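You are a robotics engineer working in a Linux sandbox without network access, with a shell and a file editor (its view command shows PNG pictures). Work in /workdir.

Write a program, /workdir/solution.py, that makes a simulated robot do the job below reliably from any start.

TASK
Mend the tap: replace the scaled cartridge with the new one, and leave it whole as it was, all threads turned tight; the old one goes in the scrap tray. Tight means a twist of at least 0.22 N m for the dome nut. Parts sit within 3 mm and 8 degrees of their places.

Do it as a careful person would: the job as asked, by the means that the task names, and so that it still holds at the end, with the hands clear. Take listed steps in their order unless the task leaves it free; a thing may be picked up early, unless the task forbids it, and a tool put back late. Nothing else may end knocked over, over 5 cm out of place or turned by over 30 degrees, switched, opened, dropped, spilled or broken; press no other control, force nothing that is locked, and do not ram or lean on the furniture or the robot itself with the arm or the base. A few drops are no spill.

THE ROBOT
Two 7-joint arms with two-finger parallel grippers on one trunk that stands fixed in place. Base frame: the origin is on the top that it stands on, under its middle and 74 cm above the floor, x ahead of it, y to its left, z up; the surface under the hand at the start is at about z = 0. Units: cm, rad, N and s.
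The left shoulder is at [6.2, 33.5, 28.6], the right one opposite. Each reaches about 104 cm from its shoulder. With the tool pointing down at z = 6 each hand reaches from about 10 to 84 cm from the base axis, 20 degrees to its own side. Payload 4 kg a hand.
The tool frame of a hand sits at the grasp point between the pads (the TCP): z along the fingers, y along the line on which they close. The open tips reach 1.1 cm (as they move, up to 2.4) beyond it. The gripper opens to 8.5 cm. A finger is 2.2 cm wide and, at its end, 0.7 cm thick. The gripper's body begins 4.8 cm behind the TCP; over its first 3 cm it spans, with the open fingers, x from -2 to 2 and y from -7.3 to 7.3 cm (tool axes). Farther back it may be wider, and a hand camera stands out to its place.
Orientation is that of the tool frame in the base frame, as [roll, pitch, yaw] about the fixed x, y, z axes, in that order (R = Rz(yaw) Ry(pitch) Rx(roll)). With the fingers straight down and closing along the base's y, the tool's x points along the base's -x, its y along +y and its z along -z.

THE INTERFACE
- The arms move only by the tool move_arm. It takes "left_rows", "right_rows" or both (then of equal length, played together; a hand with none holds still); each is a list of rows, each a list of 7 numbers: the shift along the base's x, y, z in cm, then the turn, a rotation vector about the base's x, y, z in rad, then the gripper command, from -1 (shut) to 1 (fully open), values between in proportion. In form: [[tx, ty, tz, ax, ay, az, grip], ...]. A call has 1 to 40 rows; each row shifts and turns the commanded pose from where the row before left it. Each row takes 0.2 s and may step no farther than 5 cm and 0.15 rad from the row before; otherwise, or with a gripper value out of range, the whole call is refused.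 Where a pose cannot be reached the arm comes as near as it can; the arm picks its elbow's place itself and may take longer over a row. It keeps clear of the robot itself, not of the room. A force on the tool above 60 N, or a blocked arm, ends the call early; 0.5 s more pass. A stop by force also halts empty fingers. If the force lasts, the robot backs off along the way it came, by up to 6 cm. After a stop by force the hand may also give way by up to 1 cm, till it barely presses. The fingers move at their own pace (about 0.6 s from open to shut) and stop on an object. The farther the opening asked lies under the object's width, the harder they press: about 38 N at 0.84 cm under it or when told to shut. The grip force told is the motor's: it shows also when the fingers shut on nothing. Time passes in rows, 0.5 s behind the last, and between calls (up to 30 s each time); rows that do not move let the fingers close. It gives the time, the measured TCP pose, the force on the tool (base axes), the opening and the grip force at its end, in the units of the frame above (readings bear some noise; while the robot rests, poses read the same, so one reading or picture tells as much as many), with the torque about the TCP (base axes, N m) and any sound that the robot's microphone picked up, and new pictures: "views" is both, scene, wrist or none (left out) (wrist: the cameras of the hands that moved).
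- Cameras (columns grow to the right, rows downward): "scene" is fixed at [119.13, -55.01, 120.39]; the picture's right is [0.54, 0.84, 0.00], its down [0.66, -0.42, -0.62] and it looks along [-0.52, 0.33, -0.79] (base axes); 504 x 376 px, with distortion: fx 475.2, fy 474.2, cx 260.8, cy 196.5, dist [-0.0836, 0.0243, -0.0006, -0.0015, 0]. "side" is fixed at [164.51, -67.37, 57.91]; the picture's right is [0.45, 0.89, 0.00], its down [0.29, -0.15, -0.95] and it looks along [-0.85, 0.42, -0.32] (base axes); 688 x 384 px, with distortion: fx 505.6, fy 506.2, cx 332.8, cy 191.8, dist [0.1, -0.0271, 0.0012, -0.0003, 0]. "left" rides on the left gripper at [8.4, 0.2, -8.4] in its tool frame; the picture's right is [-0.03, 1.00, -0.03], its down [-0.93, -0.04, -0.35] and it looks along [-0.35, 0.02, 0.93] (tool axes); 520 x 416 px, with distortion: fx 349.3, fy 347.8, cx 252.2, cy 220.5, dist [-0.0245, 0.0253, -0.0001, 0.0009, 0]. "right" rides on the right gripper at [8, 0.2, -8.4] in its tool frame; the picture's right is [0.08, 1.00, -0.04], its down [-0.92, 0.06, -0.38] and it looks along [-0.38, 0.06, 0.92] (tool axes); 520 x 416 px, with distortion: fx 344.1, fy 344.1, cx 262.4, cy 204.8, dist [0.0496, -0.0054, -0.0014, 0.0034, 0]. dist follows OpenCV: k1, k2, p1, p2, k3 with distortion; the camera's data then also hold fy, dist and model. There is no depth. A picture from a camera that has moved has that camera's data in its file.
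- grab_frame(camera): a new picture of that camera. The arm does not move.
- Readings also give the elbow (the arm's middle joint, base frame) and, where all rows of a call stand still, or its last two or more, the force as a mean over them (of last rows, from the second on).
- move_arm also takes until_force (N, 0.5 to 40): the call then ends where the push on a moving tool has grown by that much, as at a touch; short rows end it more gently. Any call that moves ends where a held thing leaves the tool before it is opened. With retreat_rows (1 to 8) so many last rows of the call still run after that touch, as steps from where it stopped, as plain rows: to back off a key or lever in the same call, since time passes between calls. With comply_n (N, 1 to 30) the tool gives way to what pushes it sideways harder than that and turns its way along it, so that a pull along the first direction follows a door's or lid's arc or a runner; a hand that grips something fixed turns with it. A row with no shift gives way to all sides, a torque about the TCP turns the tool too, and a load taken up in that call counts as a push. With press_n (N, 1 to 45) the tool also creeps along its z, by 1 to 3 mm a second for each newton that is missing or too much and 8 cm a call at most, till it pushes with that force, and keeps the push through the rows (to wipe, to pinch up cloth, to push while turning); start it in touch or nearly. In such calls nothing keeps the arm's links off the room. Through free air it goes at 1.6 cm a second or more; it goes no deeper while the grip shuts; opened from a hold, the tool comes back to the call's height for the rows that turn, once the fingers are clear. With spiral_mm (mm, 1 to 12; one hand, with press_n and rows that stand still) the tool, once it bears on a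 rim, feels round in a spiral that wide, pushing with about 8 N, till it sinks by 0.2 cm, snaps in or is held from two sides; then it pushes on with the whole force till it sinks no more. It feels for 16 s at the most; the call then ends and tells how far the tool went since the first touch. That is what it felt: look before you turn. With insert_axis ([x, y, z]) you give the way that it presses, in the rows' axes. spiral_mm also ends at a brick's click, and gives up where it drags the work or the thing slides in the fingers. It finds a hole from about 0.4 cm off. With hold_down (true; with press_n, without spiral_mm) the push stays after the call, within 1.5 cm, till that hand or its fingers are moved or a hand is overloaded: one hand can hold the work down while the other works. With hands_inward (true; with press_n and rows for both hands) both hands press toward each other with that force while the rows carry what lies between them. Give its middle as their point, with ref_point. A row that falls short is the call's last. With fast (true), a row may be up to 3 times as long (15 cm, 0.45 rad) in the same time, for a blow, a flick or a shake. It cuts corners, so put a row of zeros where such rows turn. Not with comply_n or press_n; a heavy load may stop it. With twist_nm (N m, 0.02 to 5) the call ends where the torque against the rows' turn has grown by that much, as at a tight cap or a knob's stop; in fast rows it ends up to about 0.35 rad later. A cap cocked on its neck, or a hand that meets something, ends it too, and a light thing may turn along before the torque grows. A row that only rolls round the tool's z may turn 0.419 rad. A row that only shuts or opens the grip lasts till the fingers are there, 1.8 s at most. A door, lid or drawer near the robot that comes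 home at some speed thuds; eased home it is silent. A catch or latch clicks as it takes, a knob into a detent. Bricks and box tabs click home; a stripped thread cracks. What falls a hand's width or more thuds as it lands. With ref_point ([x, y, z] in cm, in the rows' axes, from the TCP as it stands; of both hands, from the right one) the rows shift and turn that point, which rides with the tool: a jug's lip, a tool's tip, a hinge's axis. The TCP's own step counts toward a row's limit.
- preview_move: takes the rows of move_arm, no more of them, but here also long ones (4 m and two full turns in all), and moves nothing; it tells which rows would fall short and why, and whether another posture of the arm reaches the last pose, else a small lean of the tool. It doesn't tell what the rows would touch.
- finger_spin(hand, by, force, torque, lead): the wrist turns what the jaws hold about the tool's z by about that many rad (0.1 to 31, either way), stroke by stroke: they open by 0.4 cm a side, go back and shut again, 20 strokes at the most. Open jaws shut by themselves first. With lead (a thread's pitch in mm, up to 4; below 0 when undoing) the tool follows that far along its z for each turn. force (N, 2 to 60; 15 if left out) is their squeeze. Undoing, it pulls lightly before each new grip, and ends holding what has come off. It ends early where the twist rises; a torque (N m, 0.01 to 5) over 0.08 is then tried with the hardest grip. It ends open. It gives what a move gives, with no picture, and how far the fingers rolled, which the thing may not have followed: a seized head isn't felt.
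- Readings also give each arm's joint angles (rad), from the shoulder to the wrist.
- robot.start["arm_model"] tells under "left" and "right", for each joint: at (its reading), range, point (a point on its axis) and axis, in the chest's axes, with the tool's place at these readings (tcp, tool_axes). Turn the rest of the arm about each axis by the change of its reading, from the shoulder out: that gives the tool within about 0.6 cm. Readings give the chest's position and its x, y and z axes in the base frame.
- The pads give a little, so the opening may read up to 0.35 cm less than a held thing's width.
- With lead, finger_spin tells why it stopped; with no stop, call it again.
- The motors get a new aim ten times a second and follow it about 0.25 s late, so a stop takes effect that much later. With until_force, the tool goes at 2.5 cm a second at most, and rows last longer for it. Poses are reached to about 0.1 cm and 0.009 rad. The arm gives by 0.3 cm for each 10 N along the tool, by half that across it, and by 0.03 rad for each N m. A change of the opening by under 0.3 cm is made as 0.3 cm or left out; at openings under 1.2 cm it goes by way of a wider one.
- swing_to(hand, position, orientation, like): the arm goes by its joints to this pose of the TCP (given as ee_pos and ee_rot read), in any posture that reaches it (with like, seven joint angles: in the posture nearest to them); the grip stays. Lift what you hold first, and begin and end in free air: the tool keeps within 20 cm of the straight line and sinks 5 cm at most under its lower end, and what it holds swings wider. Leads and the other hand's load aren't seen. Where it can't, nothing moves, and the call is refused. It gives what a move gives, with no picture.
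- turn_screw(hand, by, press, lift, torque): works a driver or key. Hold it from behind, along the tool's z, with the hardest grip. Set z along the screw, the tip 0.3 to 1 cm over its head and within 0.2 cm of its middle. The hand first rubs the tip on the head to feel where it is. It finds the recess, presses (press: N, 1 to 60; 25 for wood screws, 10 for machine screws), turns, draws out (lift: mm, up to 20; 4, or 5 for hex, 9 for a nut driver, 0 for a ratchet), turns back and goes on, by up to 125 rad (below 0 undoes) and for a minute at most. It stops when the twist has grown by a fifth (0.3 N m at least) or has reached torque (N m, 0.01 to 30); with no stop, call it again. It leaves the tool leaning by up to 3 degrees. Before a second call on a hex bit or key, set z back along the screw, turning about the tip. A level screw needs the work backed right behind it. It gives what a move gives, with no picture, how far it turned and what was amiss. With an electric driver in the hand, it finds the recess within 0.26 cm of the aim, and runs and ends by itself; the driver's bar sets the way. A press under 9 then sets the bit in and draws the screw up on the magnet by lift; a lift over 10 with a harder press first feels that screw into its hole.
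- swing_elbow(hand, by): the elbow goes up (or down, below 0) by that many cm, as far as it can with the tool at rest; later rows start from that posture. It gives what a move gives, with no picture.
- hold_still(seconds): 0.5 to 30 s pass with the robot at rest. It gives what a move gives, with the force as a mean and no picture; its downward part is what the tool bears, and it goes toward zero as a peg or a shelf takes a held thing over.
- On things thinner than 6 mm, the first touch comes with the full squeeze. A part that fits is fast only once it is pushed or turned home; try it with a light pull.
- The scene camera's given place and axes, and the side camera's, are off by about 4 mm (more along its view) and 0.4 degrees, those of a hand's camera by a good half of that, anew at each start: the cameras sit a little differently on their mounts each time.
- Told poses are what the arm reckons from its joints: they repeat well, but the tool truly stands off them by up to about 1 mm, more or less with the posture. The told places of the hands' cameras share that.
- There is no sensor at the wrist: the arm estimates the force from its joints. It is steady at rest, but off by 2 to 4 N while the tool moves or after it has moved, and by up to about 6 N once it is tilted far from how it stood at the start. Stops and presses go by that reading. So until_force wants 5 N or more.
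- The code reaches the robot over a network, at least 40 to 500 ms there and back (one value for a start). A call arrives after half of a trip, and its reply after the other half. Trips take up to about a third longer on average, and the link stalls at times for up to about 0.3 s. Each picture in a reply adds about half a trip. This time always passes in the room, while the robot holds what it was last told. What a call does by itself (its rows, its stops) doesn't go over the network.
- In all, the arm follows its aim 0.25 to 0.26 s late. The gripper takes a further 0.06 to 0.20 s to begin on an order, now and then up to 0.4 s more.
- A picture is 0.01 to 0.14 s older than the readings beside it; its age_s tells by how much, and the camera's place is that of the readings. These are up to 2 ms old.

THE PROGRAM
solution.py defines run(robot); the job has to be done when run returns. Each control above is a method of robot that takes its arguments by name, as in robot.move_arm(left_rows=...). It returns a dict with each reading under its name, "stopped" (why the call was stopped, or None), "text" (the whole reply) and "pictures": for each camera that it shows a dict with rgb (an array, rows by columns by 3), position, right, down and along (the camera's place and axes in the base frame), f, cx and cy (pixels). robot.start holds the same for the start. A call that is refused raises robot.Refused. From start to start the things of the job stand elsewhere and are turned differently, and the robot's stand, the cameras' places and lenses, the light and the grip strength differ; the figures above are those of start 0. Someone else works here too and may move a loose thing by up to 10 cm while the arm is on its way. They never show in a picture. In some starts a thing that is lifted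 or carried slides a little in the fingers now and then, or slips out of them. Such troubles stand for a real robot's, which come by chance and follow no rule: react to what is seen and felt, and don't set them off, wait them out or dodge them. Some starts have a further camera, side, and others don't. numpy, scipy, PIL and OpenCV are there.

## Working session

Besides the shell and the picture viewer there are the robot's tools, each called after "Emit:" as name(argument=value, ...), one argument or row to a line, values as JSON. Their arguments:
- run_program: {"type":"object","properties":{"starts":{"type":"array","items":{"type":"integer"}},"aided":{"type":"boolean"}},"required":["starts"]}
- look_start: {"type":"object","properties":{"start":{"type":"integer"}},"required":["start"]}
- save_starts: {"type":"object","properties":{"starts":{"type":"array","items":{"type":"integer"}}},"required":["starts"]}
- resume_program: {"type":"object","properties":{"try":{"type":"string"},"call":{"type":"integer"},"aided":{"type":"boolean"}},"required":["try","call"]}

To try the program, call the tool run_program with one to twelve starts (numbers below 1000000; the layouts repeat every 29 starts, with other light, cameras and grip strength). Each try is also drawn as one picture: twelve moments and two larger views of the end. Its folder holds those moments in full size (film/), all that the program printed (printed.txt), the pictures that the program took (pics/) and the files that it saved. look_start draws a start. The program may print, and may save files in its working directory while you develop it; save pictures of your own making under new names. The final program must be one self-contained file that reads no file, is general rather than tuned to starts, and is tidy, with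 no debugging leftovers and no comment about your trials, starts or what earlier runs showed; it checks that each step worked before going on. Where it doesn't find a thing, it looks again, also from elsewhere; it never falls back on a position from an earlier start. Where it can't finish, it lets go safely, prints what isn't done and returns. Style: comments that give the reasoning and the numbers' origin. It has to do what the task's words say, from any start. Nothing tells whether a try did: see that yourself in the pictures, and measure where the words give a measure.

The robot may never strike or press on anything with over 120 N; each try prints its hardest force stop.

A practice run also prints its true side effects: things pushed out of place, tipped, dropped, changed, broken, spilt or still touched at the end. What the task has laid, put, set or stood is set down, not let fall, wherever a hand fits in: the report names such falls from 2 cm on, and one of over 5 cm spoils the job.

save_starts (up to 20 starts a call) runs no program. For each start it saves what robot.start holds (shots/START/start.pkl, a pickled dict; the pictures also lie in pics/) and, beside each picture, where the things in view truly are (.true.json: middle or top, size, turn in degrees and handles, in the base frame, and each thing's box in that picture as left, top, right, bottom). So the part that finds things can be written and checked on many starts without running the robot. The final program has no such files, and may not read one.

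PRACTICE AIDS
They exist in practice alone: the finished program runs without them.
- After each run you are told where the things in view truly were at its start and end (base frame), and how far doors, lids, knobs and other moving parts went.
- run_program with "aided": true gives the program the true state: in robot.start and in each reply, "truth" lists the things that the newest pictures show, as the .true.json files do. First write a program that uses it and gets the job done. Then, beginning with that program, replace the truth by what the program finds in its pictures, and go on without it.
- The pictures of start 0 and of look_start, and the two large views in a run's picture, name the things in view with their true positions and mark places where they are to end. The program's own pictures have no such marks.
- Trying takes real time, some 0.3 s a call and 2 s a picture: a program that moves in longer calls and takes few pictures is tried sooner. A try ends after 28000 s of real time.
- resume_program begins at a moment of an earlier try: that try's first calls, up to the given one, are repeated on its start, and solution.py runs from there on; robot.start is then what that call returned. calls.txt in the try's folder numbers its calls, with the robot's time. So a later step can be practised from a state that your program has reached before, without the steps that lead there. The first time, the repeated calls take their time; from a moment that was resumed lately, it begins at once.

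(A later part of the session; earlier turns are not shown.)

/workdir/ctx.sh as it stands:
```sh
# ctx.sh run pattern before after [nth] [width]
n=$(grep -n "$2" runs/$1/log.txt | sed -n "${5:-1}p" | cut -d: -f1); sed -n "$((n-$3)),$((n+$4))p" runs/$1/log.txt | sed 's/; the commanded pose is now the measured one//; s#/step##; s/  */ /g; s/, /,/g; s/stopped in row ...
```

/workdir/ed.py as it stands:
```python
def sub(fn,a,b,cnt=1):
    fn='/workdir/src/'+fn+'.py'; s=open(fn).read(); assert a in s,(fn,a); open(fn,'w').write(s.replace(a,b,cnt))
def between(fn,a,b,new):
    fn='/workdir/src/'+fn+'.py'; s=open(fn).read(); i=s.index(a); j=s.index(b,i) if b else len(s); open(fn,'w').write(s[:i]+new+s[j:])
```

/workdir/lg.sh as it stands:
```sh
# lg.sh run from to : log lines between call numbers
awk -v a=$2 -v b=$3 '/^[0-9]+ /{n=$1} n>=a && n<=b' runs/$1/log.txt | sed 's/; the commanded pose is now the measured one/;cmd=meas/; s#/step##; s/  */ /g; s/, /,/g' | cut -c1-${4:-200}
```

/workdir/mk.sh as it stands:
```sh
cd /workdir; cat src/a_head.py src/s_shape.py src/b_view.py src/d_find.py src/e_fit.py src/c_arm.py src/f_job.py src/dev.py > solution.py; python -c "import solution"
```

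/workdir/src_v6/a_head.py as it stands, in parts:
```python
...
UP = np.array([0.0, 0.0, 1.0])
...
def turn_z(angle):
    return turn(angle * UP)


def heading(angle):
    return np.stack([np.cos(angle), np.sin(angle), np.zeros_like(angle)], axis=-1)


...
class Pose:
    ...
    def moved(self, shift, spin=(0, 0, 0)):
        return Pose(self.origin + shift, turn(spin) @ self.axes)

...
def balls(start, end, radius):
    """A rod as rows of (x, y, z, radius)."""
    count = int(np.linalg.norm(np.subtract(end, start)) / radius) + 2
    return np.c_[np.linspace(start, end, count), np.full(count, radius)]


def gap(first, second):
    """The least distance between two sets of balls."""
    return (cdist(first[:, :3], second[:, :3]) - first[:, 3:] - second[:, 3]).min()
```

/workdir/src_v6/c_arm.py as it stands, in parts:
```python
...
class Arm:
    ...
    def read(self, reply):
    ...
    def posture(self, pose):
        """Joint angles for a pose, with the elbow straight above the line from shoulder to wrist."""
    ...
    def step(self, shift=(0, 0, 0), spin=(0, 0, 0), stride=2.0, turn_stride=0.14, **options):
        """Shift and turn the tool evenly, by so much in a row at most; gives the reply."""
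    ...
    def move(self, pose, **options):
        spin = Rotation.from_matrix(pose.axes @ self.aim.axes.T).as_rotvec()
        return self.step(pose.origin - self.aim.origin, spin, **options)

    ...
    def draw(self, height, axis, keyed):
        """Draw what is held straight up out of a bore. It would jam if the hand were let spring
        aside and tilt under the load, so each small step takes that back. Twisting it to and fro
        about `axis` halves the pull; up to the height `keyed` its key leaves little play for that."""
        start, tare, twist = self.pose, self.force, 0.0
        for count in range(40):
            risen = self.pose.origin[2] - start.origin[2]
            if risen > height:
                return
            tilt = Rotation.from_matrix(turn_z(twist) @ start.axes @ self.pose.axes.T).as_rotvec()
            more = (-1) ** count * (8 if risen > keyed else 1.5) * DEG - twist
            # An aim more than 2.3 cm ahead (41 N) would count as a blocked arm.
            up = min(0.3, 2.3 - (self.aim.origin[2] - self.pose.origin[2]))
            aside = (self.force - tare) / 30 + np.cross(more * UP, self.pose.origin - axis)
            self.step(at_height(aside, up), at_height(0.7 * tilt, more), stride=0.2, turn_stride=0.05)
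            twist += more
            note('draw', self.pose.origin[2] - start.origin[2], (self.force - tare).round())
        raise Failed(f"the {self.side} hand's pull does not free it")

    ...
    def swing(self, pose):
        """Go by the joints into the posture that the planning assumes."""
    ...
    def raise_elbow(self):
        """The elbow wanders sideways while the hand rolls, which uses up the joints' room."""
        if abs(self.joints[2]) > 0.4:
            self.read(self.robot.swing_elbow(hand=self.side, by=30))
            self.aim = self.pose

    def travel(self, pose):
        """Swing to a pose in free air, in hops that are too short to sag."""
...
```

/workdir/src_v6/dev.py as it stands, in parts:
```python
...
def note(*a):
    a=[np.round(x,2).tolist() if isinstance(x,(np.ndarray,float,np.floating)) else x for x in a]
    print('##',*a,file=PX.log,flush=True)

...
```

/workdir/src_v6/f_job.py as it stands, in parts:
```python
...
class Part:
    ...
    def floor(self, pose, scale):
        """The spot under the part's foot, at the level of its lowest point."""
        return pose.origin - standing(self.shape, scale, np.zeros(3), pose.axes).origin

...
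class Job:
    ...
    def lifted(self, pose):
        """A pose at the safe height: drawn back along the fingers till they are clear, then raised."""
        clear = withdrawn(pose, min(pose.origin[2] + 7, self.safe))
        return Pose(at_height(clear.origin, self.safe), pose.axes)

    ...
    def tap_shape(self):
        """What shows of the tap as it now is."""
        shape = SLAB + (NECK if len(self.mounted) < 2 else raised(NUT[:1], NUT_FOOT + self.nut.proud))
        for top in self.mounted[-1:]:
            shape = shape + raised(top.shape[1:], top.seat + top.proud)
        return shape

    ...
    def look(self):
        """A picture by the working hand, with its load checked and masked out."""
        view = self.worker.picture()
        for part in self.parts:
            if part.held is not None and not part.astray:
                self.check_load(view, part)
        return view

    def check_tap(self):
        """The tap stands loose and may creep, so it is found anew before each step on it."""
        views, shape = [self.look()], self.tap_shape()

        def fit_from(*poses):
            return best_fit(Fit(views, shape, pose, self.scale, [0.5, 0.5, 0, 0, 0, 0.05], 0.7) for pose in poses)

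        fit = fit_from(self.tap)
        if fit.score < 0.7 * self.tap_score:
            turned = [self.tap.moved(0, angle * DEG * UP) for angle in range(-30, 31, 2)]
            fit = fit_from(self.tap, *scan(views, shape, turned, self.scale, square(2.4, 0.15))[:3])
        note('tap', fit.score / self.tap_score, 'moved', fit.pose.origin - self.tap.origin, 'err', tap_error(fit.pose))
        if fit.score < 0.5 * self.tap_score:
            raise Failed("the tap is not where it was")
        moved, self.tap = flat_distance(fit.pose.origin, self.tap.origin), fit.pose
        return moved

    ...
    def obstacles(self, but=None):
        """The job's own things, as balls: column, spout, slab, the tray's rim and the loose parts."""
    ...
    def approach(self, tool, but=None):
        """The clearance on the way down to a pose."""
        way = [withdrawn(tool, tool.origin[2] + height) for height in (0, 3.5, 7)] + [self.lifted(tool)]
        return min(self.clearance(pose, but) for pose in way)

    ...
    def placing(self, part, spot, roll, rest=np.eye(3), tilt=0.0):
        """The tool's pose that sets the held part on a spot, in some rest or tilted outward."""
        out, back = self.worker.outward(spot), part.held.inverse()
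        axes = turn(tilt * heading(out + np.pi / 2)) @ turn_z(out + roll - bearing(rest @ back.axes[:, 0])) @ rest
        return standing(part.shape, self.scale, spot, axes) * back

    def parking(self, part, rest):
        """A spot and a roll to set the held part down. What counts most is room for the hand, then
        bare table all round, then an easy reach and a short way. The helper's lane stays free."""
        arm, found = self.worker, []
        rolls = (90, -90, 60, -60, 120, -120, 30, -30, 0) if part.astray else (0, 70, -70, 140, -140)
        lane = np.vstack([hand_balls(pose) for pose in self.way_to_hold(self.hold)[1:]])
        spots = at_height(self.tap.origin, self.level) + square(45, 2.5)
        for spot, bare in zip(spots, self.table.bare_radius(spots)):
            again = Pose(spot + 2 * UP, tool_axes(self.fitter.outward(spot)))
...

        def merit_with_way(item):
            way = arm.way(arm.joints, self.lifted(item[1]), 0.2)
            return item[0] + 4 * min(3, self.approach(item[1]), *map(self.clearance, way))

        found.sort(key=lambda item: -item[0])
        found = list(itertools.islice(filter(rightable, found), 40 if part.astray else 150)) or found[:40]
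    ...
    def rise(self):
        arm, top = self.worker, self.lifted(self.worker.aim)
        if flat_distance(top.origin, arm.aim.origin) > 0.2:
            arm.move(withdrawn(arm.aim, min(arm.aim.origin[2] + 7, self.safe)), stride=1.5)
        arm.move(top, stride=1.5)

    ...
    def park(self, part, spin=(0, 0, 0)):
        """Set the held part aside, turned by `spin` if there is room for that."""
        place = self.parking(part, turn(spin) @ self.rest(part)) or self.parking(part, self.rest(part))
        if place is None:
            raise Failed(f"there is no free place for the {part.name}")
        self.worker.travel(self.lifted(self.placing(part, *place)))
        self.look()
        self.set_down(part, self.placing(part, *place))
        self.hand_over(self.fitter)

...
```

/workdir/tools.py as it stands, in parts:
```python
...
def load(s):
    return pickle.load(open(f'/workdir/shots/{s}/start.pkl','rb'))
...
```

```bash
cd /workdir && sh lg.sh 036_start3013 1 400 150 | grep -v "^## \(draw\|do up\|undo\|holding\)" | grep -v "regrip\|draw\|unscrew\|screw_on\|bear\|tighten\|look_round\|measure" | sed 's/ F \[.*\] T/ T/' | cut -c1-130 | sed -n 25,125p
```

```text
60 111.3 remove/hold_tap/swing r [61.06,16.01,16.06] roll -86.9 T 0.13 w 0.0 g 18 [0.4,1.0,-0.0,1.2,-1.1,1.0,-1.3] 
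61 PIC 014_remove-hold_tap-check_tap 
## tap 0.85 moved [-0.03,0.03,0.0] err [0.04,0.04,-0.05] 0.2
62 117.1 feel/move r [60.56,23.82,5.72] roll -86.9 T 0.24 w 0.0 g 18 {'until_force': 12} 
63 119.0 feel/move r [60.71,23.8,5.08] roll -86.9 T 0.12 w 0.0 g 13 {'until_force': 7} 
## touch [0.07,-0.02,0.2]
70 125.7 remove/hold_tap r [60.67,23.78,5.03] roll -85.7 T 0.29 w 0.0 g 19 {'press_n': 35} 
71 PIC 015_take_off-remove-check_tap 
## tap 0.83 moved [0.01,0.01,0.0] err [0.04,0.04,-0.05] 0.2
72 127.1 take/move l [58.8,29.75,18.75] roll -3.6 T -0.11 w 5.37 g 0 
73 130.2 feel/move l [60.08,29.64,16.01] roll -3.6 T 0.07 w 5.37 g 0 {'until_force': 7} 
74 131.7 grip/jaws l [60.07,29.65,16.05] roll -3.5 T -0.02 w 3.83 g 23 
75 136.6 take_off/remove l [60.07,29.63,20.09] roll -3.6 T -0.17 w 3.83 g 22 ['heard: pop']
76 137.3 rise/move l [59.69,29.67,20.87] roll -3.6 T 0.06 w 3.83 g 22 
77 138.1 rise/move l [59.71,29.67,20.85] roll -3.6 T 0.06 w 3.83 g 23 
78 140.1 let_tap_go/move r [60.64,23.82,5.34] roll -86.0 T -0.03 w 0.0 g 18 
79 142.0 let_tap_go/move r [60.93,15.91,15.52] roll -86.7 T -0.19 w 0.0 g 18 
80 144.3 let_tap_go/move r [60.97,15.92,32.52] roll -86.7 T -0.02 w 0.0 g 18 
81 147.2 let_tap_go/travel/swing r [65.1,-20.02,39.94] roll -68.3 T -0.11 w 0.0 g 18 [-0.1,0.5,0.0,1.0,-0.6,1.4,-1.2] 
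82 149.6 let_tap_go/travel/swing r [49.14,-49.02,39.99] roll -64.2 T 0.11 w 0.0 g 18 [-0.5,0.3,0.0,1.3,-0.3,1.5,-0.6] 
83 152.8 let_tap_go/travel/swing r [22.03,-60.74,39.97] roll -59.9 T -0.11 w 0.0 g 19 [-0.9,0.0,0.1,1.6,0.0,1.6,0.0] 
84 PIC 016_take_off-remove tap lever [56.9,29.5,19.2] y-176.0 t0 | scaled cartridge [60.1,29.7,11.4] y-177.0 t0
## load lever 0.4 0.54 seen [0.0,0.0,0.0] [0,0,-3] true [-0.07,-0.04,0.05] [0,0,-1] 0
## parking lever [42.81,14.65,-0.45] 0.0 [11.0600004196167]
85 156.9 park/travel/swing l [39.5,15.98,20.88] roll -26.7 T -0.14 w 3.83 g 23 [0.4,0.0,-0.1,2.3,0.1,0.4,-0.2] 
86 PIC 017_take_off-park tap lever [36.9,16.9,19.3] y161.0 t1
## load lever 0.48 0.62 seen [0.0,0.0,0.0] [0,0,2] true [-0.03,0.02,0.11] [-1,0,2] 1
87 160.1 set_down/move l [42.63,14.73,4.42] roll -26.4 T -0.09 w 3.83 g 23 
88 162.9 feel/move l [42.55,14.72,2.47] roll -26.4 T 0.16 w 3.83 g 23 {'until_force': 7} 
## setdown [-0.03,-0.0,0.05]
89 163.8 release/jaws l [42.55,14.72,2.47] roll -26.4 T 0.17 w 5.16 g 0 
90 165.6 rise/move l [39.53,16.09,9.44] roll -26.4 T -0.31 w 5.16 g 0 
91 167.7 rise/move l [39.57,16.08,20.87] roll -26.4 T -0.23 w 5.16 g 0 
92 169.1 over_tap/travel l [39.61,16.04,20.86] roll 21.9 T 0.05 w 5.16 g 0 
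93 170.6 over_tap/travel/swing l [48.23,18.9,20.84] roll 30.8 T -0.1 w 5.16 g 0 [0.3,0.3,-0.0,2.0,0.0,0.6,-0.9] 
94 172.2 over_tap/travel/swing l [55.24,23.63,20.79] roll 40.1 T 0.06 w 5.16 g 0 [0.2,0.4,0.0,1.6,0.0,0.9,-0.9] 
95 173.8 over_tap/travel/swing l [60.33,29.72,20.82] roll 49.0 T 0.01 w 5.16 g 0 [0.1,0.6,0.0,1.3,-0.0,1.2,-0.9] 
96 PIC 018_remove-over_tap-check_tap tap lever [39.9,15.6,0.8] y161.0 t0
## tap 1.09 moved [0.01,-0.06,0.0] err [0.05,-0.02,-0.05] -0.1
97 175.1 gauge/jaws l [60.32,29.65,20.86] roll 49.0 T -0.03 w 2.89 g 0 
98 175.8 gauge/move l [60.33,29.54,20.82] roll 49.0 T -0.07 w 2.89 g 0 
99 181.7 feel/move l [60.32,29.53,14.94] roll 49.0 T -0.07 w 2.89 g 0 {'until_force': 7} 
## gauge dome nut 0.01
100 183.0 rise/move l [60.33,29.58,20.83] roll 49.0 T -0.12 w 2.89 g 0 
## hold 5.8
101 183.9 hold_tap/jaws r [22.03,-60.74,39.96] roll -59.9 T -0.11 w 0.0 g 19 
102 186.2 hold_tap/travel r [21.99,-60.75,39.91] roll -156.1 T 0.06 w 0.0 g 18 [-0.9,0.0,0.2,1.6,-0.0,1.6,-1.7] 
103 188.7 hold_tap/travel/swing r [48.91,-47.52,39.98] roll -128.9 T 0.06 w 0.0 g 18 [-0.5,0.2,0.0,1.4,-0.3,1.4,-1.7] 
104 190.8 hold_tap/travel/swing r [63.24,-17.91,39.97] roll -107.6 T 0.04 w 0.0 g 19 [-0.0,0.4,0.0,1.2,-0.6,1.2,-1.8] 
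105 193.5 hold_tap/travel/swing r [58.6,15.97,33.03] roll -96.8 T 0.04 w 0.0 g 18 [0.5,0.7,-0.0,1.2,-1.0,0.9,-1.7] 
106 195.8 hold_tap/move r [58.68,15.98,16.01] roll -96.9 T 0.28 w 0.0 g 18 
107 197.7 remove/hold_tap/swing r [58.57,16.04,15.96] roll -97.3 T 0.03 w 0.0 g 19 [0.5,0.9,-0.0,1.4,-1.3,0.7,-1.2] 
108 PIC 019_remove-hold_tap-check_tap 
## tap 1.08 moved [-0.0,0.02,0.0] err [0.05,0.0,-0.05] 0.0
109 203.6 feel/move r [59.58,23.83,5.74] roll -97.2 T 0.15 w 0.0 g 18 {'until_force': 12} 
110 205.6 feel/move r [59.66,23.84,5.08] roll -97.0 T 0.19 w 0.0 g 19 {'until_force': 7} 
## touch [0.05,0.0,0.2]
118 212.8 remove/hold_tap r [59.62,23.81,5.03] roll -95.9 T 0.14 w 0.0 g 14 {'press_n': 35} 
119 214.0 open_for/jaws l [60.29,29.57,20.92] roll 49.0 T -0.11 w 6.67 g 0 
120 216.0 over_tap/travel/swing l [60.31,29.62,20.86] roll 22.9 T 0.05 w 6.67 g 0 [0.1,0.6,0.0,1.3,0.0,1.2,-0.5] 
121 PIC 020_remove-over_tap-check_tap 
## tap 1.1 moved [-0.01,0.01,0.0] err [0.03,0.02,-0.05] 0.0
122 217.9 take/move l [60.32,29.57,15.32] roll 22.9 T -0.03 w 6.67 g 0 
123 221.1 feel/move l [60.29,29.58,12.19] roll 22.9 T 0.02 w 6.67 g 0 {'until_force': 7} 
124 222.5 grip/jaws l [60.25,29.66,12.17] roll 22.9 T -0.02 w 5.21 g 23 
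126 226.8 loosen_grip/move l [60.26,29.65,12.25] roll 143.1 T 0.03 w 5.21 g 22 
127 227.9 loosen_grip/jaws l [60.26,29.65,12.3] roll 143.1 T 0.07 w 6.24 g 0 
130 234.3 grip/jaws l [60.21,29.63,12.24] roll 23.0 T 0.0 w 5.24 g 22 
132 238.6 loosen_grip/move l [60.27,29.63,12.3] roll 143.0 T -0.06 w 5.24 g 23 
133 239.8 loosen_grip/jaws l [60.24,29.58,12.31] roll 143.0 T -0.31 w 6.21 g 0 
136 246.1 grip/jaws l [60.3,29.68,12.19] roll 23.0 T 0.05 w 5.24 g 23 
138 250.4 loosen_grip/move l [60.24,29.7,12.28] roll 142.7 T -0.13 w 5.21 g 23 
139 251.4 loosen_grip/jaws l [60.25,29.67,12.31] roll 142.7 T -0.09 w 6.16 g 0 
141 256.6 grip/jaws l [60.33,29.66,12.27] roll 22.9 T -0.19 w 5.21 g 23 
143 260.9 loosen_grip/move l [60.23,29.71,12.35] roll 142.8 T -0.01 w 5.21 g 23 
144 261.8 loosen_grip/jaws l [60.22,29.69,12.32] roll 142.8 T -0.04 w 6.24 g 0 
146 267.1 grip/jaws l [60.31,29.67,12.32] roll 22.8 T -0.09 w 5.24 g 23 
148 271.6 loosen_grip/move l [60.22,29.7,12.36] roll 142.9 T 0.1 w 5.24 g 23 
149 272.6 loosen_grip/jaws l [60.22,29.66,12.31] roll 142.9 T 0.12 w 6.21 g 0 
151 277.6 grip/jaws l [60.32,29.67,12.39] roll 22.9 T 0.02 w 5.24 g 22 
153 281.9 loosen_grip/move l [60.23,29.7,12.45] roll 142.8 T -0.09 w 5.24 g 23 
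154 282.8 loosen_grip/jaws l [60.21,29.7,12.38] roll 142.8 T -0.06 w 6.16 g 0 
156 288.5 grip/jaws l [60.28,29.68,12.43] roll 22.9 T 0.04 w 5.21 g 23 
158 294.0 loosen_grip/move l [60.26,29.67,12.49] roll 142.9 T 0.1 w 5.21 g 22 
159 294.9 loosen_grip/jaws l [60.27,29.65,12.41] roll 142.9 T 0.04 w 6.24 g 0 
161 300.1 grip/jaws l [60.3,29.67,12.53] roll 22.9 T -0.15 w 5.24 g 23 
163 304.5 loosen_grip/move l [60.23,29.71,12.59] roll 142.9 T -0.19 w 5.24 g 22 
164 305.5 loosen_grip/jaws l [60.22,29.69,12.52] roll 142.9 T -0.05 w 6.21 g 0 
166 310.5 grip/jaws l [60.27,29.66,12.54] roll 22.8 T -0.2 w 5.24 g 23 
168 314.8 loosen_grip/move l [60.28,29.66,12.61] roll 142.6 T 0.08 w 5.24 g 23 
169 315.9 loosen_grip/jaws l [60.28,29.68,12.56] roll 142.5 T 0.03 w 6.16 g 0 
171 321.3 grip/jaws l [60.29,29.68,12.57] roll 22.7 T 0.01 w 5.21 g 23 
173 326.2 feel/move l [60.36,29.61,13.97] roll 142.8 T 0.02 w 5.21 g 23 {'until_force': 7} 
174 328.4 take_off/remove l [60.3,29.61,17.94] roll 142.8 T -0.3 w 5.21 g 22 
175 329.3 rise/move l [60.33,29.61,20.87] roll 142.8 T -0.24 w 5.21 g 23 
176 331.3 let_tap_go/move r [59.63,23.81,5.22] roll -95.9 T 0.11 w 0.0 g 19 
177 333.2 let_tap_go/move r [58.57,15.97,15.45] roll -97.3 T -0.18 w 0.0 g 19 
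178 335.6 let_tap_go/move r [58.5,16.06,32.41] roll -97.1 T -0.01 w 0.0 g 18 
179 337.6 let_tap_go/travel/swing r [63.79,-9.82,39.99] roll -75.2 T 0.26 w 0.0 g 18 [0.1,0.5,-0.0,1.2,-0.7,1.2,-1.4] 
180 339.9 let_tap_go/travel/swing r [58.11,-34.27,40.02] roll -67.8 T 0.16 w 0.0 g 18 [-0.3,0.3,0.0,1.3,-0.5,1.4,-0.9] 
181 342.1 let_tap_go/travel/swing r [42.8,-52.62,39.98] roll -63.9 T 0.09 w 0.0 g 18 [-0.6,0.2,0.0,1.4,-0.3,1.5,-0.4] 
```

```bash
cd /workdir && ls runs/036_start3014 | grep -v pkl; for r in runs/034_* runs/036_*; do python - $r <<'E'
import sys,glob,pickle,re
r=sys.argv[1]; C={}
for f in sorted(glob.glob(r+'/[0-9]*.pkl')):
    d=pickle.load(open(f,'rb'))
    for t in d['truth'] or []:
        if 'centre' in t: C[t['name']]=t
L=open(r+'/log.txt').read()
i=L.rfind('## put_on lever'); seg=L[L.rfind('## load lever',0,i):] if i>0 else ''
print(r[5:],C['tap lever']['yaw'],C['mixer tap body']['yaw'],C['new cartridge']['yaw'],'|',' ; '.join(l[3:].replace(', ',',') for l in seg.split('\n') if l.startswith(('## put_on','## work_in','## spiral'))).replace('put_on lever','p').replace('work_in','w'), '|', re.findall(r'seen .*',seg)[:1])
E
done
```

```text
calls.txt
film
film.png
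log.txt
pics
printed.txt
solution.py
034_start1015 21.0 21.0 21.0 | p 0.18 ; p 0.18 | ['seen [0.0, 0.0, 0.0] [0, 0, -1]  true [-0.04, 0.09, 0.06] [0, 0, -1] 0']
034_start1016 71.0 71.0 67.0 | p 0.25 ; p 0.25 | ['seen [0.0, 0.0, 0.0] [0, 0, 0]  true [0.05, 0.02, 0.12] [0, 0, 0] 0']
034_start1017 87.0 87.0 86.0 | p 0.28 ; p 0.28 | ['seen [0.0, 0.0, 0.0] [0, 0, 1]  true [-0.05, -0.01, 0.17] [0, 0, 1] 0']
034_start1018 180.0 -179.0 -179.0 | p 0.15 ; p 0.15 | ['seen [0.0, 0.0, 0.0] [0, 0, 0]  true [-0.0, 0.09, 0.06] [0, 0, 2] 0']
034_start1019 169.0 169.0 170.0 | p 0.25 ; p 0.25 | ['seen [0.0, 0.0, 0.0] [0, 0, 0]  true [-0.1, -0.05, 0.08] [0, 0, 0] 0']
034_start1021 169.0 169.0 168.0 | p 0.23 ; p 0.23 | ['seen [0.0, 0.0, 0.0] [0, 0, 0]  true [0.08, 0.05, -0.04] [0, 0, 0] 0']
034_start1022 -151.0 -151.0 -151.0 | p 0.22 ; p 0.22 | ['seen [0.0, 0.0, 0.0] [0, 0, -1]  true [-0.01, 0.06, -0.05] [0, 0, -1] 0']
034_start1023 177.0 179.0 179.0 | p 0.17 ; p 0.17 | ['seen [0.0, 0.0, 0.0] [0, 0, 1]  true [0.12, 0.03, 0.05] [0, 0, 1] 0']
034_start1026 -174.0 -173.0 -173.0 | p 0.22 ; p 0.22 | ['seen [0.0, 0.0, 0.0] [0, 0, 0]  true [-0.06, -0.01, 0.09] [0, 0, 1] 1']
034_start1030 171.0 172.0 172.0 | p 0.21 ; p 0.21 | ['seen [0.0, 0.0, 0.0] [0, 0, -1]  true [-0.09, 0.01, -0.23] [0, 0, 0] 0']
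034_start1032 13.0 13.0 13.0 | p 0.25 ; p 0.25 | ['seen [0.0, 0.0, 0.0] [0, 0, 1]  true [-0.0, 0.04, 0.11] [0, 0, 0] 0']
034_start1034 -149.0 -148.0 -147.0 | p 0.26 ; p 0.26 | ['seen [0.0, 0.0, 0.0] [0, 0, 0]  true [-0.05, -0.02, 0.31] [0, 0, 1] 0']
036_start3011 86.0 86.0 86.0 | p 0.08 ; p 0.08 | ['seen [0.0, 0.0, 0.0] [0, 0, 1]  true [0.03, 0.01, 0.18] [0, 0, 1] 0']
036_start3012 -178.0 -176.0 -176.0 |  | []
036_start3013 -177.0 -176.0 -176.0 | p 0.1 ; p 0.1 | ['seen [0.0, 0.0, 0.0] [0, 0, 1]  true [0.12, -0.07, -0.05] [0, 0, 2] 0']
036_start3014 87.0 93.0 94.0 | p 0.27 ; p 0.27 | ['seen [0.0, 0.0, 0.0] [0, 0, 1]  true [-0.04, -0.02, 0.03] [0, 0, 0] 0']
036_start3015 170.0 171.0 170.0 | p 0.28 ; p 0.28 | ['seen [0.0, 0.0, 0.0] [0, 0, -1]  true [0.02, 0.03, -0.03] [0, 0, -1] 0']
036_start3016 18.0 19.0 19.0 | p 0.13 ; p 0.13 | ['seen [0.0, 0.0, 0.0] [0, 0, 0]  true [-0.05, -0.06, 0.23] [0, 0, 1] 1']
036_start3017 71.0 71.0 68.0 | p 0.18 ; p 0.18 | ['seen [0.0, 0.0, 0.0] [0, 0, 0]  true [0.05, -0.02, 0.16] [0, 0, 1] 0']
036_start3018 69.0 89.0 89.0 |  | []
036_start3021 166.0 166.0 167.0 | p 0.24 ; p 0.24 | ['seen [0.0, 0.0, 0.0] [0, 0, -1]  true [-0.03, 0.1, -0.08] [0, 0, 0] 0']
036_start3026 54.0 53.0 53.0 | p 0.15 ; p 0.15 | ['seen [0.0, 0.0, 0.0] [0, 0, -1]  true [-0.1, -0.04, 0.2] [0, 0, -1] 0']
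036_start3033 13.0 13.0 13.0 | p 0.26 ; p 0.26 | ['seen [0.0, 0.0, 0.0] [0, 0, 0]  true [0.0, -0.0, 0.13] [0, 0, 0] 0']
036_start3037 87.0 86.0 85.0 | p 0.33 ; p 0.33 | ['seen [0.0, 0.0, 0.0] [0, 0, 0]  true [-0.09, -0.0, 0.04] [0, 0, 0] 0']
```

```bash
cd /workdir && tail -48 runs/036_start3014/log.txt | sed 's/; the commanded pose is now the measured one/;cmd=meas/; s#/step##; s/  */ /g; s/, /,/g' | cut -c1-190 | head -42
```

```text
420 834.0 fetch/move l [5.46,-17.27,6.7] roll -12.6 F [0.5,1.1,-0.8] T 0.1 w 5.37 g 0 
421 PIC 049_push_on-fetch-see_part 
## see lever 0 0.61 [5.5,-17.27,0.1] err [0.06,0.04,0.1] [0,0,-1] 
422 835.8 take/move l [5.45,-17.27,5.35] roll -12.6 F [0.3,0.9,-0.8] T 0.03 w 5.37 g 0 
423 838.8 feel/move l [5.51,-17.18,2.6] roll -12.6 F [0.7,1.0,-1.0] T 0.1 w 5.37 g 0 {'until_force': 7} 
424 840.6 grip/jaws l [5.51,-17.2,2.65] roll -12.6 F [0.7,1.1,-0.5] T 0.1 w 3.83 g 51 
425 844.0 rise/move l [5.5,-17.21,21.18] roll -12.6 F [2.3,0.8,-1.0] T -0.04 w 3.83 g 51 
426 845.8 over_tap/travel l [5.53,-17.25,21.13] roll 54.0 F [2.1,0.9,-1.4] T -0.04 w 3.83 g 51 [1.8,0.6,0.4,1.5,-0.2,1.2,-2.3] 
427 847.9 over_tap/travel/swing l [14.1,-17.53,21.36] roll 63.5 F [1.0,-0.3,-1.9] T -0.15 w 3.83 g 51 [1.4,0.6,0.0,1.4,0.0,1.2,-2.5] 
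428 849.3 over_tap/travel/swing l [22.99,-17.15,21.08] roll 72.9 F [1.2,1.6,-0.3] T -0.08 w 3.83 g 51 [1.3,0.6,0.0,1.3,-0.0,1.2,-2.5] 
429 PIC 050_push_on-over_tap-check_tap tap lever [22.8,-14.2,19.7] y93.0 t0
## load lever 0.47 0.61 seen [0.0,0.0,0.0] [0,0,1] true [-0.04,-0.02,0.03] [0,0,0] 0
## tap 1.03 moved [-0.04,0.0,0.0] err [-0.11,0.08,0.1] -0.3
430 851.2 put_on/move l [22.85,-17.21,18.43] roll 73.3 F [1.4,0.5,-0.3] T 0.05 w 3.81 g 51 
431 854.4 feel/move l [22.97,-17.19,16.37] roll 73.3 F [2.2,0.8,-0.1] T 0.15 w 3.81 g 51 {'until_force': 7} 
## put_on lever 0.27
## put_on lever 0.27
432 855.6 release/jaws l [22.94,-17.22,16.37] roll 73.3 F [1.7,-0.4,-1.0] T 0.12 w 5.08 g 0 
433 857.1 rise/move l [22.9,-17.14,21.13] roll 73.3 F [1.3,1.1,-0.3] T -0.01 w 5.08 g 0 
434 858.1 over_tap/travel/swing l [22.9,-17.15,21.08] roll 73.3 F [1.1,1.5,-0.4] T 0.02 w 5.08 g 0 [1.3,0.6,0.0,1.3,-0.0,1.2,-2.5] 
435 PIC 051_push_on-over_tap-check_tap tap lever [23.1,-14.2,14.9] y87.0 t0
## tap 0.88 moved [0.04,0.08,0.0] err [-0.07,0.16,0.1] -0.2
436 859.9 gauge/jaws l [22.9,-17.15,21.08] roll 73.3 F [1.3,1.4,-0.4] T 0.02 w 0.0 g 41 
437 861.0 gauge/move l [22.98,-17.07,21.05] roll 73.3 F [0.8,1.5,-0.4] T 0.0 w 0.0 g 41 
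438 864.5 feel/move l [22.94,-17.15,18.57] roll 73.3 F [1.2,0.3,0.9] T 0.15 w 0.0 g 40 {'until_force': 7} 
## gauge lever 0.11
439 865.8 push_home/bear l [22.96,-17.19,18.55] roll 73.3 F [0.4,2.8,9.7] T 0.13 w 0.0 g 41 
440 867.2 push_home/bear l [22.96,-17.19,18.43] roll 73.3 F [0.3,2.5,17.9] T 0.18 w 0.0 g 41 ['heard: snap']
441 868.6 push_home/bear l [22.96,-17.19,18.43] roll 73.4 F [-0.7,5.3,27.4] T 0.2 w 0.0 g 40 
442 870.0 push_home/bear l [22.95,-17.18,18.42] roll 73.4 F [-0.1,4.7,36.1] T 0.19 w 0.0 g 41 
443 871.1 push_home/bear l [22.95,-17.17,18.42] roll 73.4 F [-0.1,4.0,40.5] T 0.19 w 0.0 g 41 
444 872.1 push_home/bear l [22.94,-17.16,18.42] roll 73.4 F [0.5,2.7,42.9] T 0.16 w 0.0 g 41 
445 874.5 push_home/move l [22.91,-17.07,19.58] roll 73.3 F [1.7,0.0,-0.7] T -0.14 w 0.0 g 41 
446 875.5 gauge/jaws l [22.91,-17.07,19.54] roll 73.3 F [1.7,-0.1,-0.7] T -0.14 w 0.0 g 41 
447 876.4 gauge/move l [22.91,-17.08,19.55] roll 73.3 F [1.7,-0.1,-0.7] T -0.14 w 0.0 g 41 
448 878.7 feel/move l [22.97,-17.08,18.44] roll 73.3 F [-0.3,-0.8,-0.1] T 0.05 w 0.0 g 40 {'until_force': 7} 
## gauge lever -0.02
449 879.9 rise/move l [22.96,-17.02,21.12] roll 73.3 F [-0.7,0.0,-1.9] T -0.08 w 0.0 g 41 
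450 PIC 052_push_on-check_home-check_tap tap lever [23.1,-14.2,14.8] y87.0 t0
## tap 0.91 moved [-0.03,-0.04,0.0] err [-0.1,0.12,0.1] -0.2
451 881.3 let_go/move l [22.88,-17.01,21.13] roll 73.3 F [0.0,-0.4,-1.5] T -0.1 w 0.0 g 40 
452 882.6 let_go/travel/swing r [21.99,-60.71,40.04] roll -60.1 F [2.8,0.5,-1.7] T -0.05 w 0.0 g 41 [-0.9,0.0,0.2,1.6,-0.0,1.6,0.0] 
```

```bash
cd /workdir && cat t14.py; echo ------; cat t10.py | head -50; echo -----; cat tools.py | head -50; for r in runs/03[2346]_*; do grep -h "## retrieve" $r/log.txt; done | awk '{ $1="";$2=""; print }' | sed 's/ out.*//' | sort | uniq -c | sort -rn | head -30
```

```text
# offline: grips / drags / parking for random fallen poses in logged layouts
from t13 import *
from mock import Mock
def trial(a):
    run,seed=a; rng=np.random.default_rng(seed); n=int(run.split('start')[1])
    d=list(rp2(run,'check_tap'))[0]; j0=job(run,d); j=M.Job(Mock(n)); j.tap,j.scale,j.tray=M.Pose(j0.tap.origin,j0.tap.axes),j0.scale,j0.tray; j.table=table_of(run,j)
    j.new.pose=M.Pose(M.at_height(d['TT']['new cartridge']['centre'],j.level),np.eye(3)); j.share_out(); j.helper.travel(j.helper.resting)
    j.worker.aim=M.Pose(M.at_height(j.tap.origin,j.safe),M.tool_axes(j.averted(j.worker))); j.hold=j.holding_pose(); res=[]; home=j.new.pose
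    for i in range(6):
        part=[j.lever,j.lever,j.nut,j.new][rng.integers(4)]; j.lever.pose=j.nut.pose=None; j.new.pose=home
        while True:
            r=rng.integers(len(part.rests)); spot=j.tap([rng.uniform(-14,18),rng.uniform(-14,14),0]); P=M.standing(part.shape,j.scale,spot,M.turn_z(rng.uniform(0,6.3))@part.rests[r][0])
            X=j.tap.inverse()(P(np.vstack([p for p,_ in part.shape]+[[[4,0,2]]]*(part is j.lever))*j.scale))/j.scale; o=(np.abs(X[:,:2]-[1.85,0])-[8.85,5.6]).max(1).min()
            if 0<o<(1.5 if i%2 else 9) and j.table.bare_radius(spot)[0]>-3: break
        part.pose=P; part.astray=True; s=f'{part.name[:3]}{P.tilt/DEG:.0f} o{o:.1f}:'; t0=time.time()
        for step in range(5):
            g=j.astray_grip(part)
            if g is None:
                out=[]; M.note=lambda *a:out.append(a)
                try: j.drag_clear(part)
                except M.Failed as e:
                    if not out: s+=' NODRAG'; break
                part.pose=part.pose.moved(out[0][2]); s+=' drag'; continue
            tool,w,spin=g; j.worker.swing(j.lifted(tool)); part.held=tool.inverse()*part.pose; part.pose=None
            pl=j.parking(part,M.turn(spin)@j.rest(part)) or j.parking(part,j.rest(part))
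            if pl is None: s+=' NOPARK'; break
            part.pose=j.placing(part,*pl)*part.held; s+=f' {part.pose.tilt/DEG:.0f}'
            if part.pose.tilt<55*DEG: break
        part.held=None; res.append(s+f' {time.time()-t0:.0f}s')
    return run[4:]+' '+' | '.join(res)
if __name__=='__main__':
    M.note=lambda *a:None
    print('\n'.join(Pool(2).map(trial,[(r,i) for i,r in enumerate(sys.argv[1:])],1)))
------
from mock import *
rng=np.random.default_rng(0)
for n in (0,5,9,12,19,21):
    out=[]; S.note=lambda *a: out.append(a)
    j=fake(n); j.share_out(); j.helper.travel(j.helper.resting); j.worker.travel(Pose(at_height(j.tap.origin,j.safe),tool_axes(j.averted(j.worker)))); j.hold=j.holding_pose(); arm=j.worker
    txt=f'{n}: '
    for part in (j.lever,j.nut,j.old):
        part.held=j.grip_pose(part,j.seat(part),tool_axes(j.tap.yaw)).inverse()*j.seat(part); spot,_=j.parking(part,np.eye(3))
        for ax,sh in part.rests[1:3]:
            t0=time.time()
            part.pose=standing(sh,j.scale,spot,turn_z(rng.uniform(0,6.3))@ax)
            G=[(min(j.clearance(t,part),2)+1.5*np.linalg.norm(s),t,w,s) for t,w,s in j.astray_grips(part) if arm.room(t,j.lifted(t))>0]
            _,t,w,s=max(G,key=lambda x:x[0]); part.held=t.inverse()*part.pose; rest=turn(s)@part.pose.axes; part.pose=None
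            def low(T): return '%.1f/%.1f'%(min(T(p)[:,2].min() for p in fingers(w*j.scale+1.3))-j.level,(hand_balls(T)[4:]@[0,0,1,-1]).min()-j.level)
            try: sp,r=j.parking(part,rest); T=j.placing(part,sp,r,rest); txt+=f'{part.name[:3]} {np.linalg.norm(s)/DEG:.0f}>t{(T*part.held).tilt/DEG:.0f} {low(t)} {low(T)} {time.time()-t0:.0f}s| '
            except Failed as e: txt+=str(e)
        part.held=None
    print(txt)
-----
import pickle, json, glob, os, numpy as np, cv2
def load(s):
    return pickle.load(open(f'/workdir/shots/{s}/start.pkl','rb'))
def truth(s):
    T={}
    for f in glob.glob(f'/workdir/shots/{s}/pics/*true.json'):
        for t in json.load(open(f))['things']: T[t['name']]=t
    return T
def grid(ims,n,fn,sc=1):
    h=max(i.shape[0] for i in ims); w=max(i.shape[1] for i in ims)
    R=(len(ims)+n-1)//n
    G=np.zeros((R*h,n*w,3),np.uint8)
    for k,i in enumerate(ims):
        if i.ndim==2: i=np.dstack([i]*3)
        G[k//n*h:k//n*h+i.shape[0],k%n*w:k%n*w+i.shape[1]]=i
    if sc!=1: G=cv2.resize(G,None,fx=sc,fy=sc,interpolation=cv2.INTER_AREA if sc<1 else cv2.INTER_CUBIC)
    cv2.imwrite(fn,G[...,::-1])
def rp(run,name): return pickle.load(open(glob.glob(f'/workdir/runs/{run}*/{name}.pkl')[0],'rb'))
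def proj(P,X):
    X=np.asarray(X,float)-P['position']; z=X@P['along']; x=X@P['right']/z; y=X@P['down']/z
    k1,k2,p1,p2,k3=P['dist']; r=x*x+y*y; d=1+k1*r+k2*r*r+k3*r**3
    return np.stack([P['f']*(x*d+2*p1*x*y+p2*(r+2*x*x))+P['cx'],P['fy']*(y*d+p1*(r+2*y*y)+2*p2*x*y)+P['cy']],-1)
def crop(P,X,half,out=400):
    u=proj(P,X); h=half*P['f']/((np.array(X)-P['position'])@P['along']); k=out/(2*h)
    M=np.array([[k,0,out/2-k*u[0]],[0,k,out/2-k*u[1]]]); return cv2.warpAffine(P['rgb'],M,(out,out),flags=cv2.INTER_CUBIC),M
def pics(run,pat=''):
    "run: e.g. '019_start0'; list of dict(P,cam,truth,pos,rot,width,tag)"
    out=[]
    for f in sorted(glob.glob(f'/workdir/runs/{run}/[0-9]*{pat}*.pkl')):
        d=pickle.load(open(f,'rb')); d['P']['rgb']=cv2.imdecode(d['P']['rgb'],1); d['tag']=os.path.basename(f)[:-4]
        d['T']={t['name']:t for t in d['truth'] or []}; out.append(d)
    return out
def rstart(run): return pickle.load(open(f'/workdir/runs/{run}/start.pkl','rb'))
      5   dome nut width 4.86 lean 45.0 spin 90.0
      3   new cartridge width 3.28 lean 18.0 spin 0.0
      2   new cartridge width 3.28 lean 33.0 spin 80.0
      2   new cartridge width 3.28 lean 0.0 spin 0.0
      2   lever width 3.64 lean 45.0 spin 90.0
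      2   lever width 3.64 lean 33.0 spin 80.0
      1   new cartridge width 3.28 lean 45.0 spin 91.81
      1   new cartridge width 3.28 lean 45.0 spin 90.97
      1   new cartridge clear 7.11 lean 45.0 spin 90.0
      1   new cartridge clear 6.6 lean 18.0 spin 0.0
      1   new cartridge clear 6.12 lean 18.0 spin 0.0
      1   new cartridge clear 6.07 lean 18.0 spin 0.0
      1   new cartridge clear 6.05 lean 18.0 spin 0.0
      1   new cartridge clear 6.03 lean 18.0 spin 0.0
      1   new cartridge clear 6.02 lean 18.0 spin 0.0
      1   new cartridge clear 6.0 lean 18.0 spin 0.0
      1   new cartridge clear 5.99 lean 18.0 spin 0.0
      1   new cartridge clear 5.98 lean 18.0 spin 0.0
      1   new cartridge clear 5.95 lean 18.0 spin 0.0
      1   new cartridge clear 5.87 lean 18.0 spin 0.0
      1   new cartridge clear 4.71 lean 0.0 spin 0.0
      1   new cartridge clear 2.08 lean 33.0 spin 90.0
      1   new cartridge clear 1.92 lean 0.0 spin 0.0
      1   new cartridge clear 1.11 lean 45.0 spin 90.0
      1   new cartridge clear 0.76 lean 33.0 spin 90.0
      1   new cartridge clear 0.57 lean 18.0 spin 0.0
      1   lever width 3.64 lean 18.0 spin 47.71
      1   lever width 3.64 lean 18.0 spin 47.48
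      1   lever width 3.64 lean 18.0 spin 44.75
      1   lever width 3.64 lean 18.0 spin 0.0
```

```bash
cd /workdir && cat mock.py | head -40 && python - <<'E'
from ed import *
# 1. low views of the tap
sub('f_job','''    def check_tap(self):
        """The tap stands loose and may creep, so it is found anew before each step on it."""
        views, shape = [self.look()], self.tap_shape()
''','''    def check_tap(self):
        """The tap stands loose and may creep, so it is found anew before each step on it."""
        views, shape = [self.look()], self.tap_shape()
        # A hand that is down round the nut hides and shades the clearest edges.
        expected = self.tap_score * (1.0 if self.worker.pose.origin[2] > self.safe - 5 else 0.6)
''')
sub('f_job','if fit.score < 0.7 * self.tap_score:','if fit.score < 0.7 * expected:')
sub('f_job','if fit.score < 0.5 * self.tap_score:','if fit.score < 0.5 * expected:')
# 2. direct way
sub('f_job','''    def parking(self, part, rest):''','''    def short_way(self, part, tool):
        """From the table to another place on it, a part need not be lifted over the tap's height.
        Gives the poses of the straight way at 2 cm over the slab's height, if that is free."""
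        arm = self.worker
        shift, spin = tool.origin - arm.aim.origin, turn_between(arm.aim.axes, tool.axes)
        count = int(max(np.linalg.norm(shift) / 5, np.linalg.norm(spin) / 0.25)) + 2  # too short to sag
        way = [arm.aim.moved(share * shift, share * spin) for share in np.linspace(0, 1, count)]
        lowest = min(part.floor(via * part.held, self.scale)[2] for via in way)
        way = [via.moved((self.level + 5 - lowest) * UP) for via in way]
        leaps = np.diff([arm.posture(via) for via in way], axis=0)
        if way[0].origin[2] > self.safe - 3 or min(map(arm.room, way)) < -0.05 or np.abs(leaps).max() > 0.6:
            return []
        load = np.vstack([part.balls(via * part.held) for via in way[1:]])
        return way if min(gap(load, self.obstacles()), *map(self.clearance, way)) > 0.5 else []

    def parking(self, part, rest):''')
sub('f_job','''        def merit_with_way(item):
            way = arm.way(arm.joints, self.lifted(item[1]), 0.2)
            return item[0] + 4 * min(3, self.approach(item[1]), *map(self.clearance, way))
''','''        def merit_with_way(item):
            short = self.short_way(part, item[1])
            way = short or arm.way(arm.posture(self.lifted(arm.aim)), self.lifted(item[1]), 0.2)
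            return item[0] + 10 * bool(short) + 4 * min(3, self.approach(item[1]), *map(self.clearance, way))
''')
sub('f_job','''        self.worker.travel(self.lifted(self.placing(part, *place)))
        self.look()
''','''        arm, tool = self.worker, self.placing(part, *place)
        way = self.short_way(part, tool)
        note('way', len(way))
        if way:
            arm.move(way[0], stride=1.5)
            arm.raise_elbow()
            for via in way[1:]:
                arm.swing(via)
        else:
            self.rise()
            arm.travel(self.lifted(tool))
        self.look()
''')
sub('a_head','''def heading(angle):''','''def turn_between(first, second):
    """The rotation vector that takes one set of axes to another."""
    return Rotation.from_matrix(second @ first.T).as_rotvec()


def heading(angle):''')
sub('c_arm','''        spin = Rotation.from_matrix(pose.axes @ self.aim.axes.T).as_rotvec()
        return self.step(pose.origin - self.aim.origin, spin, **options)''','''        return self.step(pose.origin - self.aim.origin, turn_between(self.aim.axes, pose.axes), **options)''')
sub('c_arm','''Rotation.from_matrix(turn_z(twist) @ start.axes @ self.pose.axes.T).as_rotvec()''','''turn_between(self.pose.axes, turn_z(twist) @ start.axes)''')
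E
sh mk.sh; sed -e 's/j.worker.swing(j.lifted(tool)); part.held=tool.inverse()\*part.pose; part.pose=None/j.worker.swing(tool.moved(j.way_out(part))); part.held=tool.inverse()*part.pose; part.pose=None/' -e "s/part.pose=j.placing(part,\*pl)\*part.held; s+=f' {part.pose.tilt\/DEG:.0f}'/W=j.short_way(part,j.placing(part,*pl)); part.pose=j.placing(part,*pl)*part.held; s+=f' {part.pose.tilt\/DEG:.0f}'+(f'L{len(W)}z{max(w.origin[2] for w in W):.0f}' if W else 'H')/" t14.py > t16.py; time python t16.py 036_start3011 036_start3012 036_start3013 036_start3014 036_start3016 036_start3018
```

```text
# offline dry run of the planning on all layouts from truth
import sys; sys.path.insert(0,'/workdir')
import solution as S, numpy as np, time
from solution import *
from tools import *
from off import tap_truth
class Mock:
    class Refused(Exception): pass
    def __init__(s,n):
        s.start=load(n); s.st={k:v for k,v in s.start.items() if k.startswith(('left','right'))}; s.st.update(stopped=None,text='')
    def swing_to(s,hand,position,orientation,like):
        s.st.update({hand+'_ee_pos':position,hand+'_ee_rot':orientation,hand+'_joint angles':like}); return s.st
    def move_arm(s,**k): return s.st
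    swing_elbow=move_arm
def fake(n):
    T=truth(n)
    if n<12:
        for d in pics(f'019_start{n}')[:7]: T={**d['T'],**T}
    j=Job(Mock(n)); P,j.scale=tap_truth(T); j.tap=Pose(P.origin,P.axes)
    j.new.pose=Pose(at_height(T['new cartridge']['centre'],0) if 'new cartridge' in T else j.tap([-14,5,0]),np.eye(3)); j.tray=np.array(T['scrap tray'].get('centre') or T['scrap tray']['top'])
    t=Table.__new__(Table); g=table_grid(0.); t.corner=g[0,0,:2]; L=T.get('mixer tap leaflet') or dict(centre=j.tap([2,42,0]),yaw=j.tap.yaw/DEG,size=[42,19.3])
    loc=(g-L['centre'])@turn_z(L['yaw']*DEG); h=((np.abs(loc[...,0])<L['size'][0]/2+1)&(np.abs(loc[...,1])<L['size'][1]/2+1)).astype(np.uint8)
    t.open=depth(1-h)-depth(h); t.bare=t.open; j.table=t
    return j
if __name__=='__main__':
  for n in range(29):
    out=[]; S.note=lambda *a: out.append(a)
    j=fake(n); j.share_out(); j.helper.travel(j.helper.resting); txt=f'{n} {j.worker.side[0]} r{flat_distance(j.tap.origin,j.worker.shoulder):.0f}'; t0=time.time()
    for part in (j.lever,j.nut,j.old):
        try:
            if part is j.nut: j.hand_over(j.fitter); j.worker.aim=Pose(at_height(j.tap.origin,j.safe),tool_axes(j.averted(j.worker)))
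            else:
                a,ax=j.pulling_grip(part); txt+=f' | {a.side[0]} lean {out[-1][3]} F{out[-1][4]:.0f}'; j.hand_over(a); a.aim=withdrawn(j.grip_pose(part,j.seat(part),ax),j.safe)
            j.hold=j.holding_pose()
        except Failed as e: txt+=' FAILED '+str(e); break
        _,a,t,r,c=out[-1]; txt+=f' phi {a} cl {min(c):.1f}'
    old=j.old; old.held=j.grip_pose(old,j.seat(old),ax).inverse()*j.seat(old); arm=j.worker
    t=[(t,r,round(gap(arm.body(T),TRUNK))) for t in sorted(range(-60,61,3),key=abs) for r in (0,90,-90,140,-140) for T in [j.placing(old,at_height(j.tray,j.level+.4),t*DEG,r*DEG)] if arm.room(T,withdrawn(T,j.safe))>0]
    print(txt,'tray tilt',t[:1],round(time.time()-t0,1))multiprocessing.pool.RemoteTraceback: 
"""
Traceback (most recent call last):
  File "/workdir/t16.py", line 6, in trial
    d=list(rp2(run,'check_tap'))[0]; j0=job(run,d); j=M.Job(Mock(n)); j.tap,j.scale,j.tray=M.Pose(j0.tap.origin,j0.tap.axes),j0.scale,j0.tray; j.table=table_of(run,j)
                                                            ~~~~^^^
  File "/workdir/mock.py", line 10, in __init__
    s.start=load(n); s.st={k:v for k,v in s.start.items() if k.startswith(('left','right'))}; s.st.update(stopped=None,text='')
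            ~~~~^^^
  File "/workdir/tools.py", line 3, in load
    return pickle.load(open(f'/workdir/shots/{s}/start.pkl','rb'))
                       ~~~~^^^^^^^^^^^^^^^^^^^^^^^^^^^^^^^^^^^^^^
FileNotFoundError: [Errno 2] No such file or directory: '/workdir/shots/3011/start.pkl'
"""

The above exception was the direct cause of the following exception:

Traceback (most recent call last):
  File "/workdir/t16.py", line 33, in <module>
    print('\n'.join(Pool(2).map(trial,[(r,i) for i,r in enumerate(sys.argv[1:])],1)))
                    ~~~~~~~~~~~^^^^^^^^^^^^^^^^^^^^^^^^^^^^^^^^^^^^^^^^^^^^^^^^^^^^
FileNotFoundError: [Errno 2] No such file or directory: '/workdir/shots/3011/start.pkl'

real	0m2.775s
user	0m3.888s
sys	0m0.443s
```

```bash
cd /workdir && sed -i 's/Mock(n))/Mock(n%29))/' t16.py && time python t16.py 036_start3011 036_start3012 036_start3013 036_start3014 036_start3016 036_start3018
```

```text
start3011 new90 o5.0: 10L9z8 2s | lev90 o0.8: 42L10z9 2s | new0 o0.7: 0L9z10 2s | lev180 o1.2: 180L10z8 100H 42L6z8 7s | lev45 o3.2: 45H 2s | new90 o0.4: drag 90H 0L14z8 6s
start3012 lev45 o1.3: 45L9z11 3s | lev90 o0.6: 42L13z9 3s | dom180 o0.4: 100L8z8 42L6z8 6s | dom127 o0.9: 127L4z8 42L7z9 7s | lev45 o1.6: 45L3z11 4s | lev45 o1.3: 45L7z11 3s
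start3013 new0 o1.0: 0L12z10 3s | lev45 o0.4: 45L10z11 3s | dom180 o0.6: 100L8z8 42L13z9 5s | new90 o1.0: 90L5z7 10L7z9 6s | lev90 o5.8: 43L8z8 2s | lev90 o0.4: 42H 3s
start3014 new0 o0.8: 0H 2s | lev90 o0.4: 43L10z8 2s | dom180 o2.4: 180L3z8 100H 42L6z9 6s | lev45 o0.2: 45L6z12 2s | dom127 o0.0: drag 127H 42L14z9 5s | dom90 o0.0: drag 42L13z9 2s
start3016 dom127 o4.6: 127L4z9 47L7z9 6s | lev90 o0.0: drag 42L13z8 3s | dom127 o4.0: 52L8z9 2s | new0 o0.7: 0H 3s | dom127 o1.0: 42H 2s | lev90 o1.0: drag 42L13z8 3s
start3018 dom0 o6.1: 0H 2s | new0 o1.2: 0L10z10 2s | lev90 o3.8: 42L12z8 2s | dom90 o1.0: 42H 1s | new0 o3.7: 0L6z10 2s | lev180 o0.8: 90H 43L5z8 4s
real	1m5.286s
user	2m5.047s
sys	0m0.629s
```

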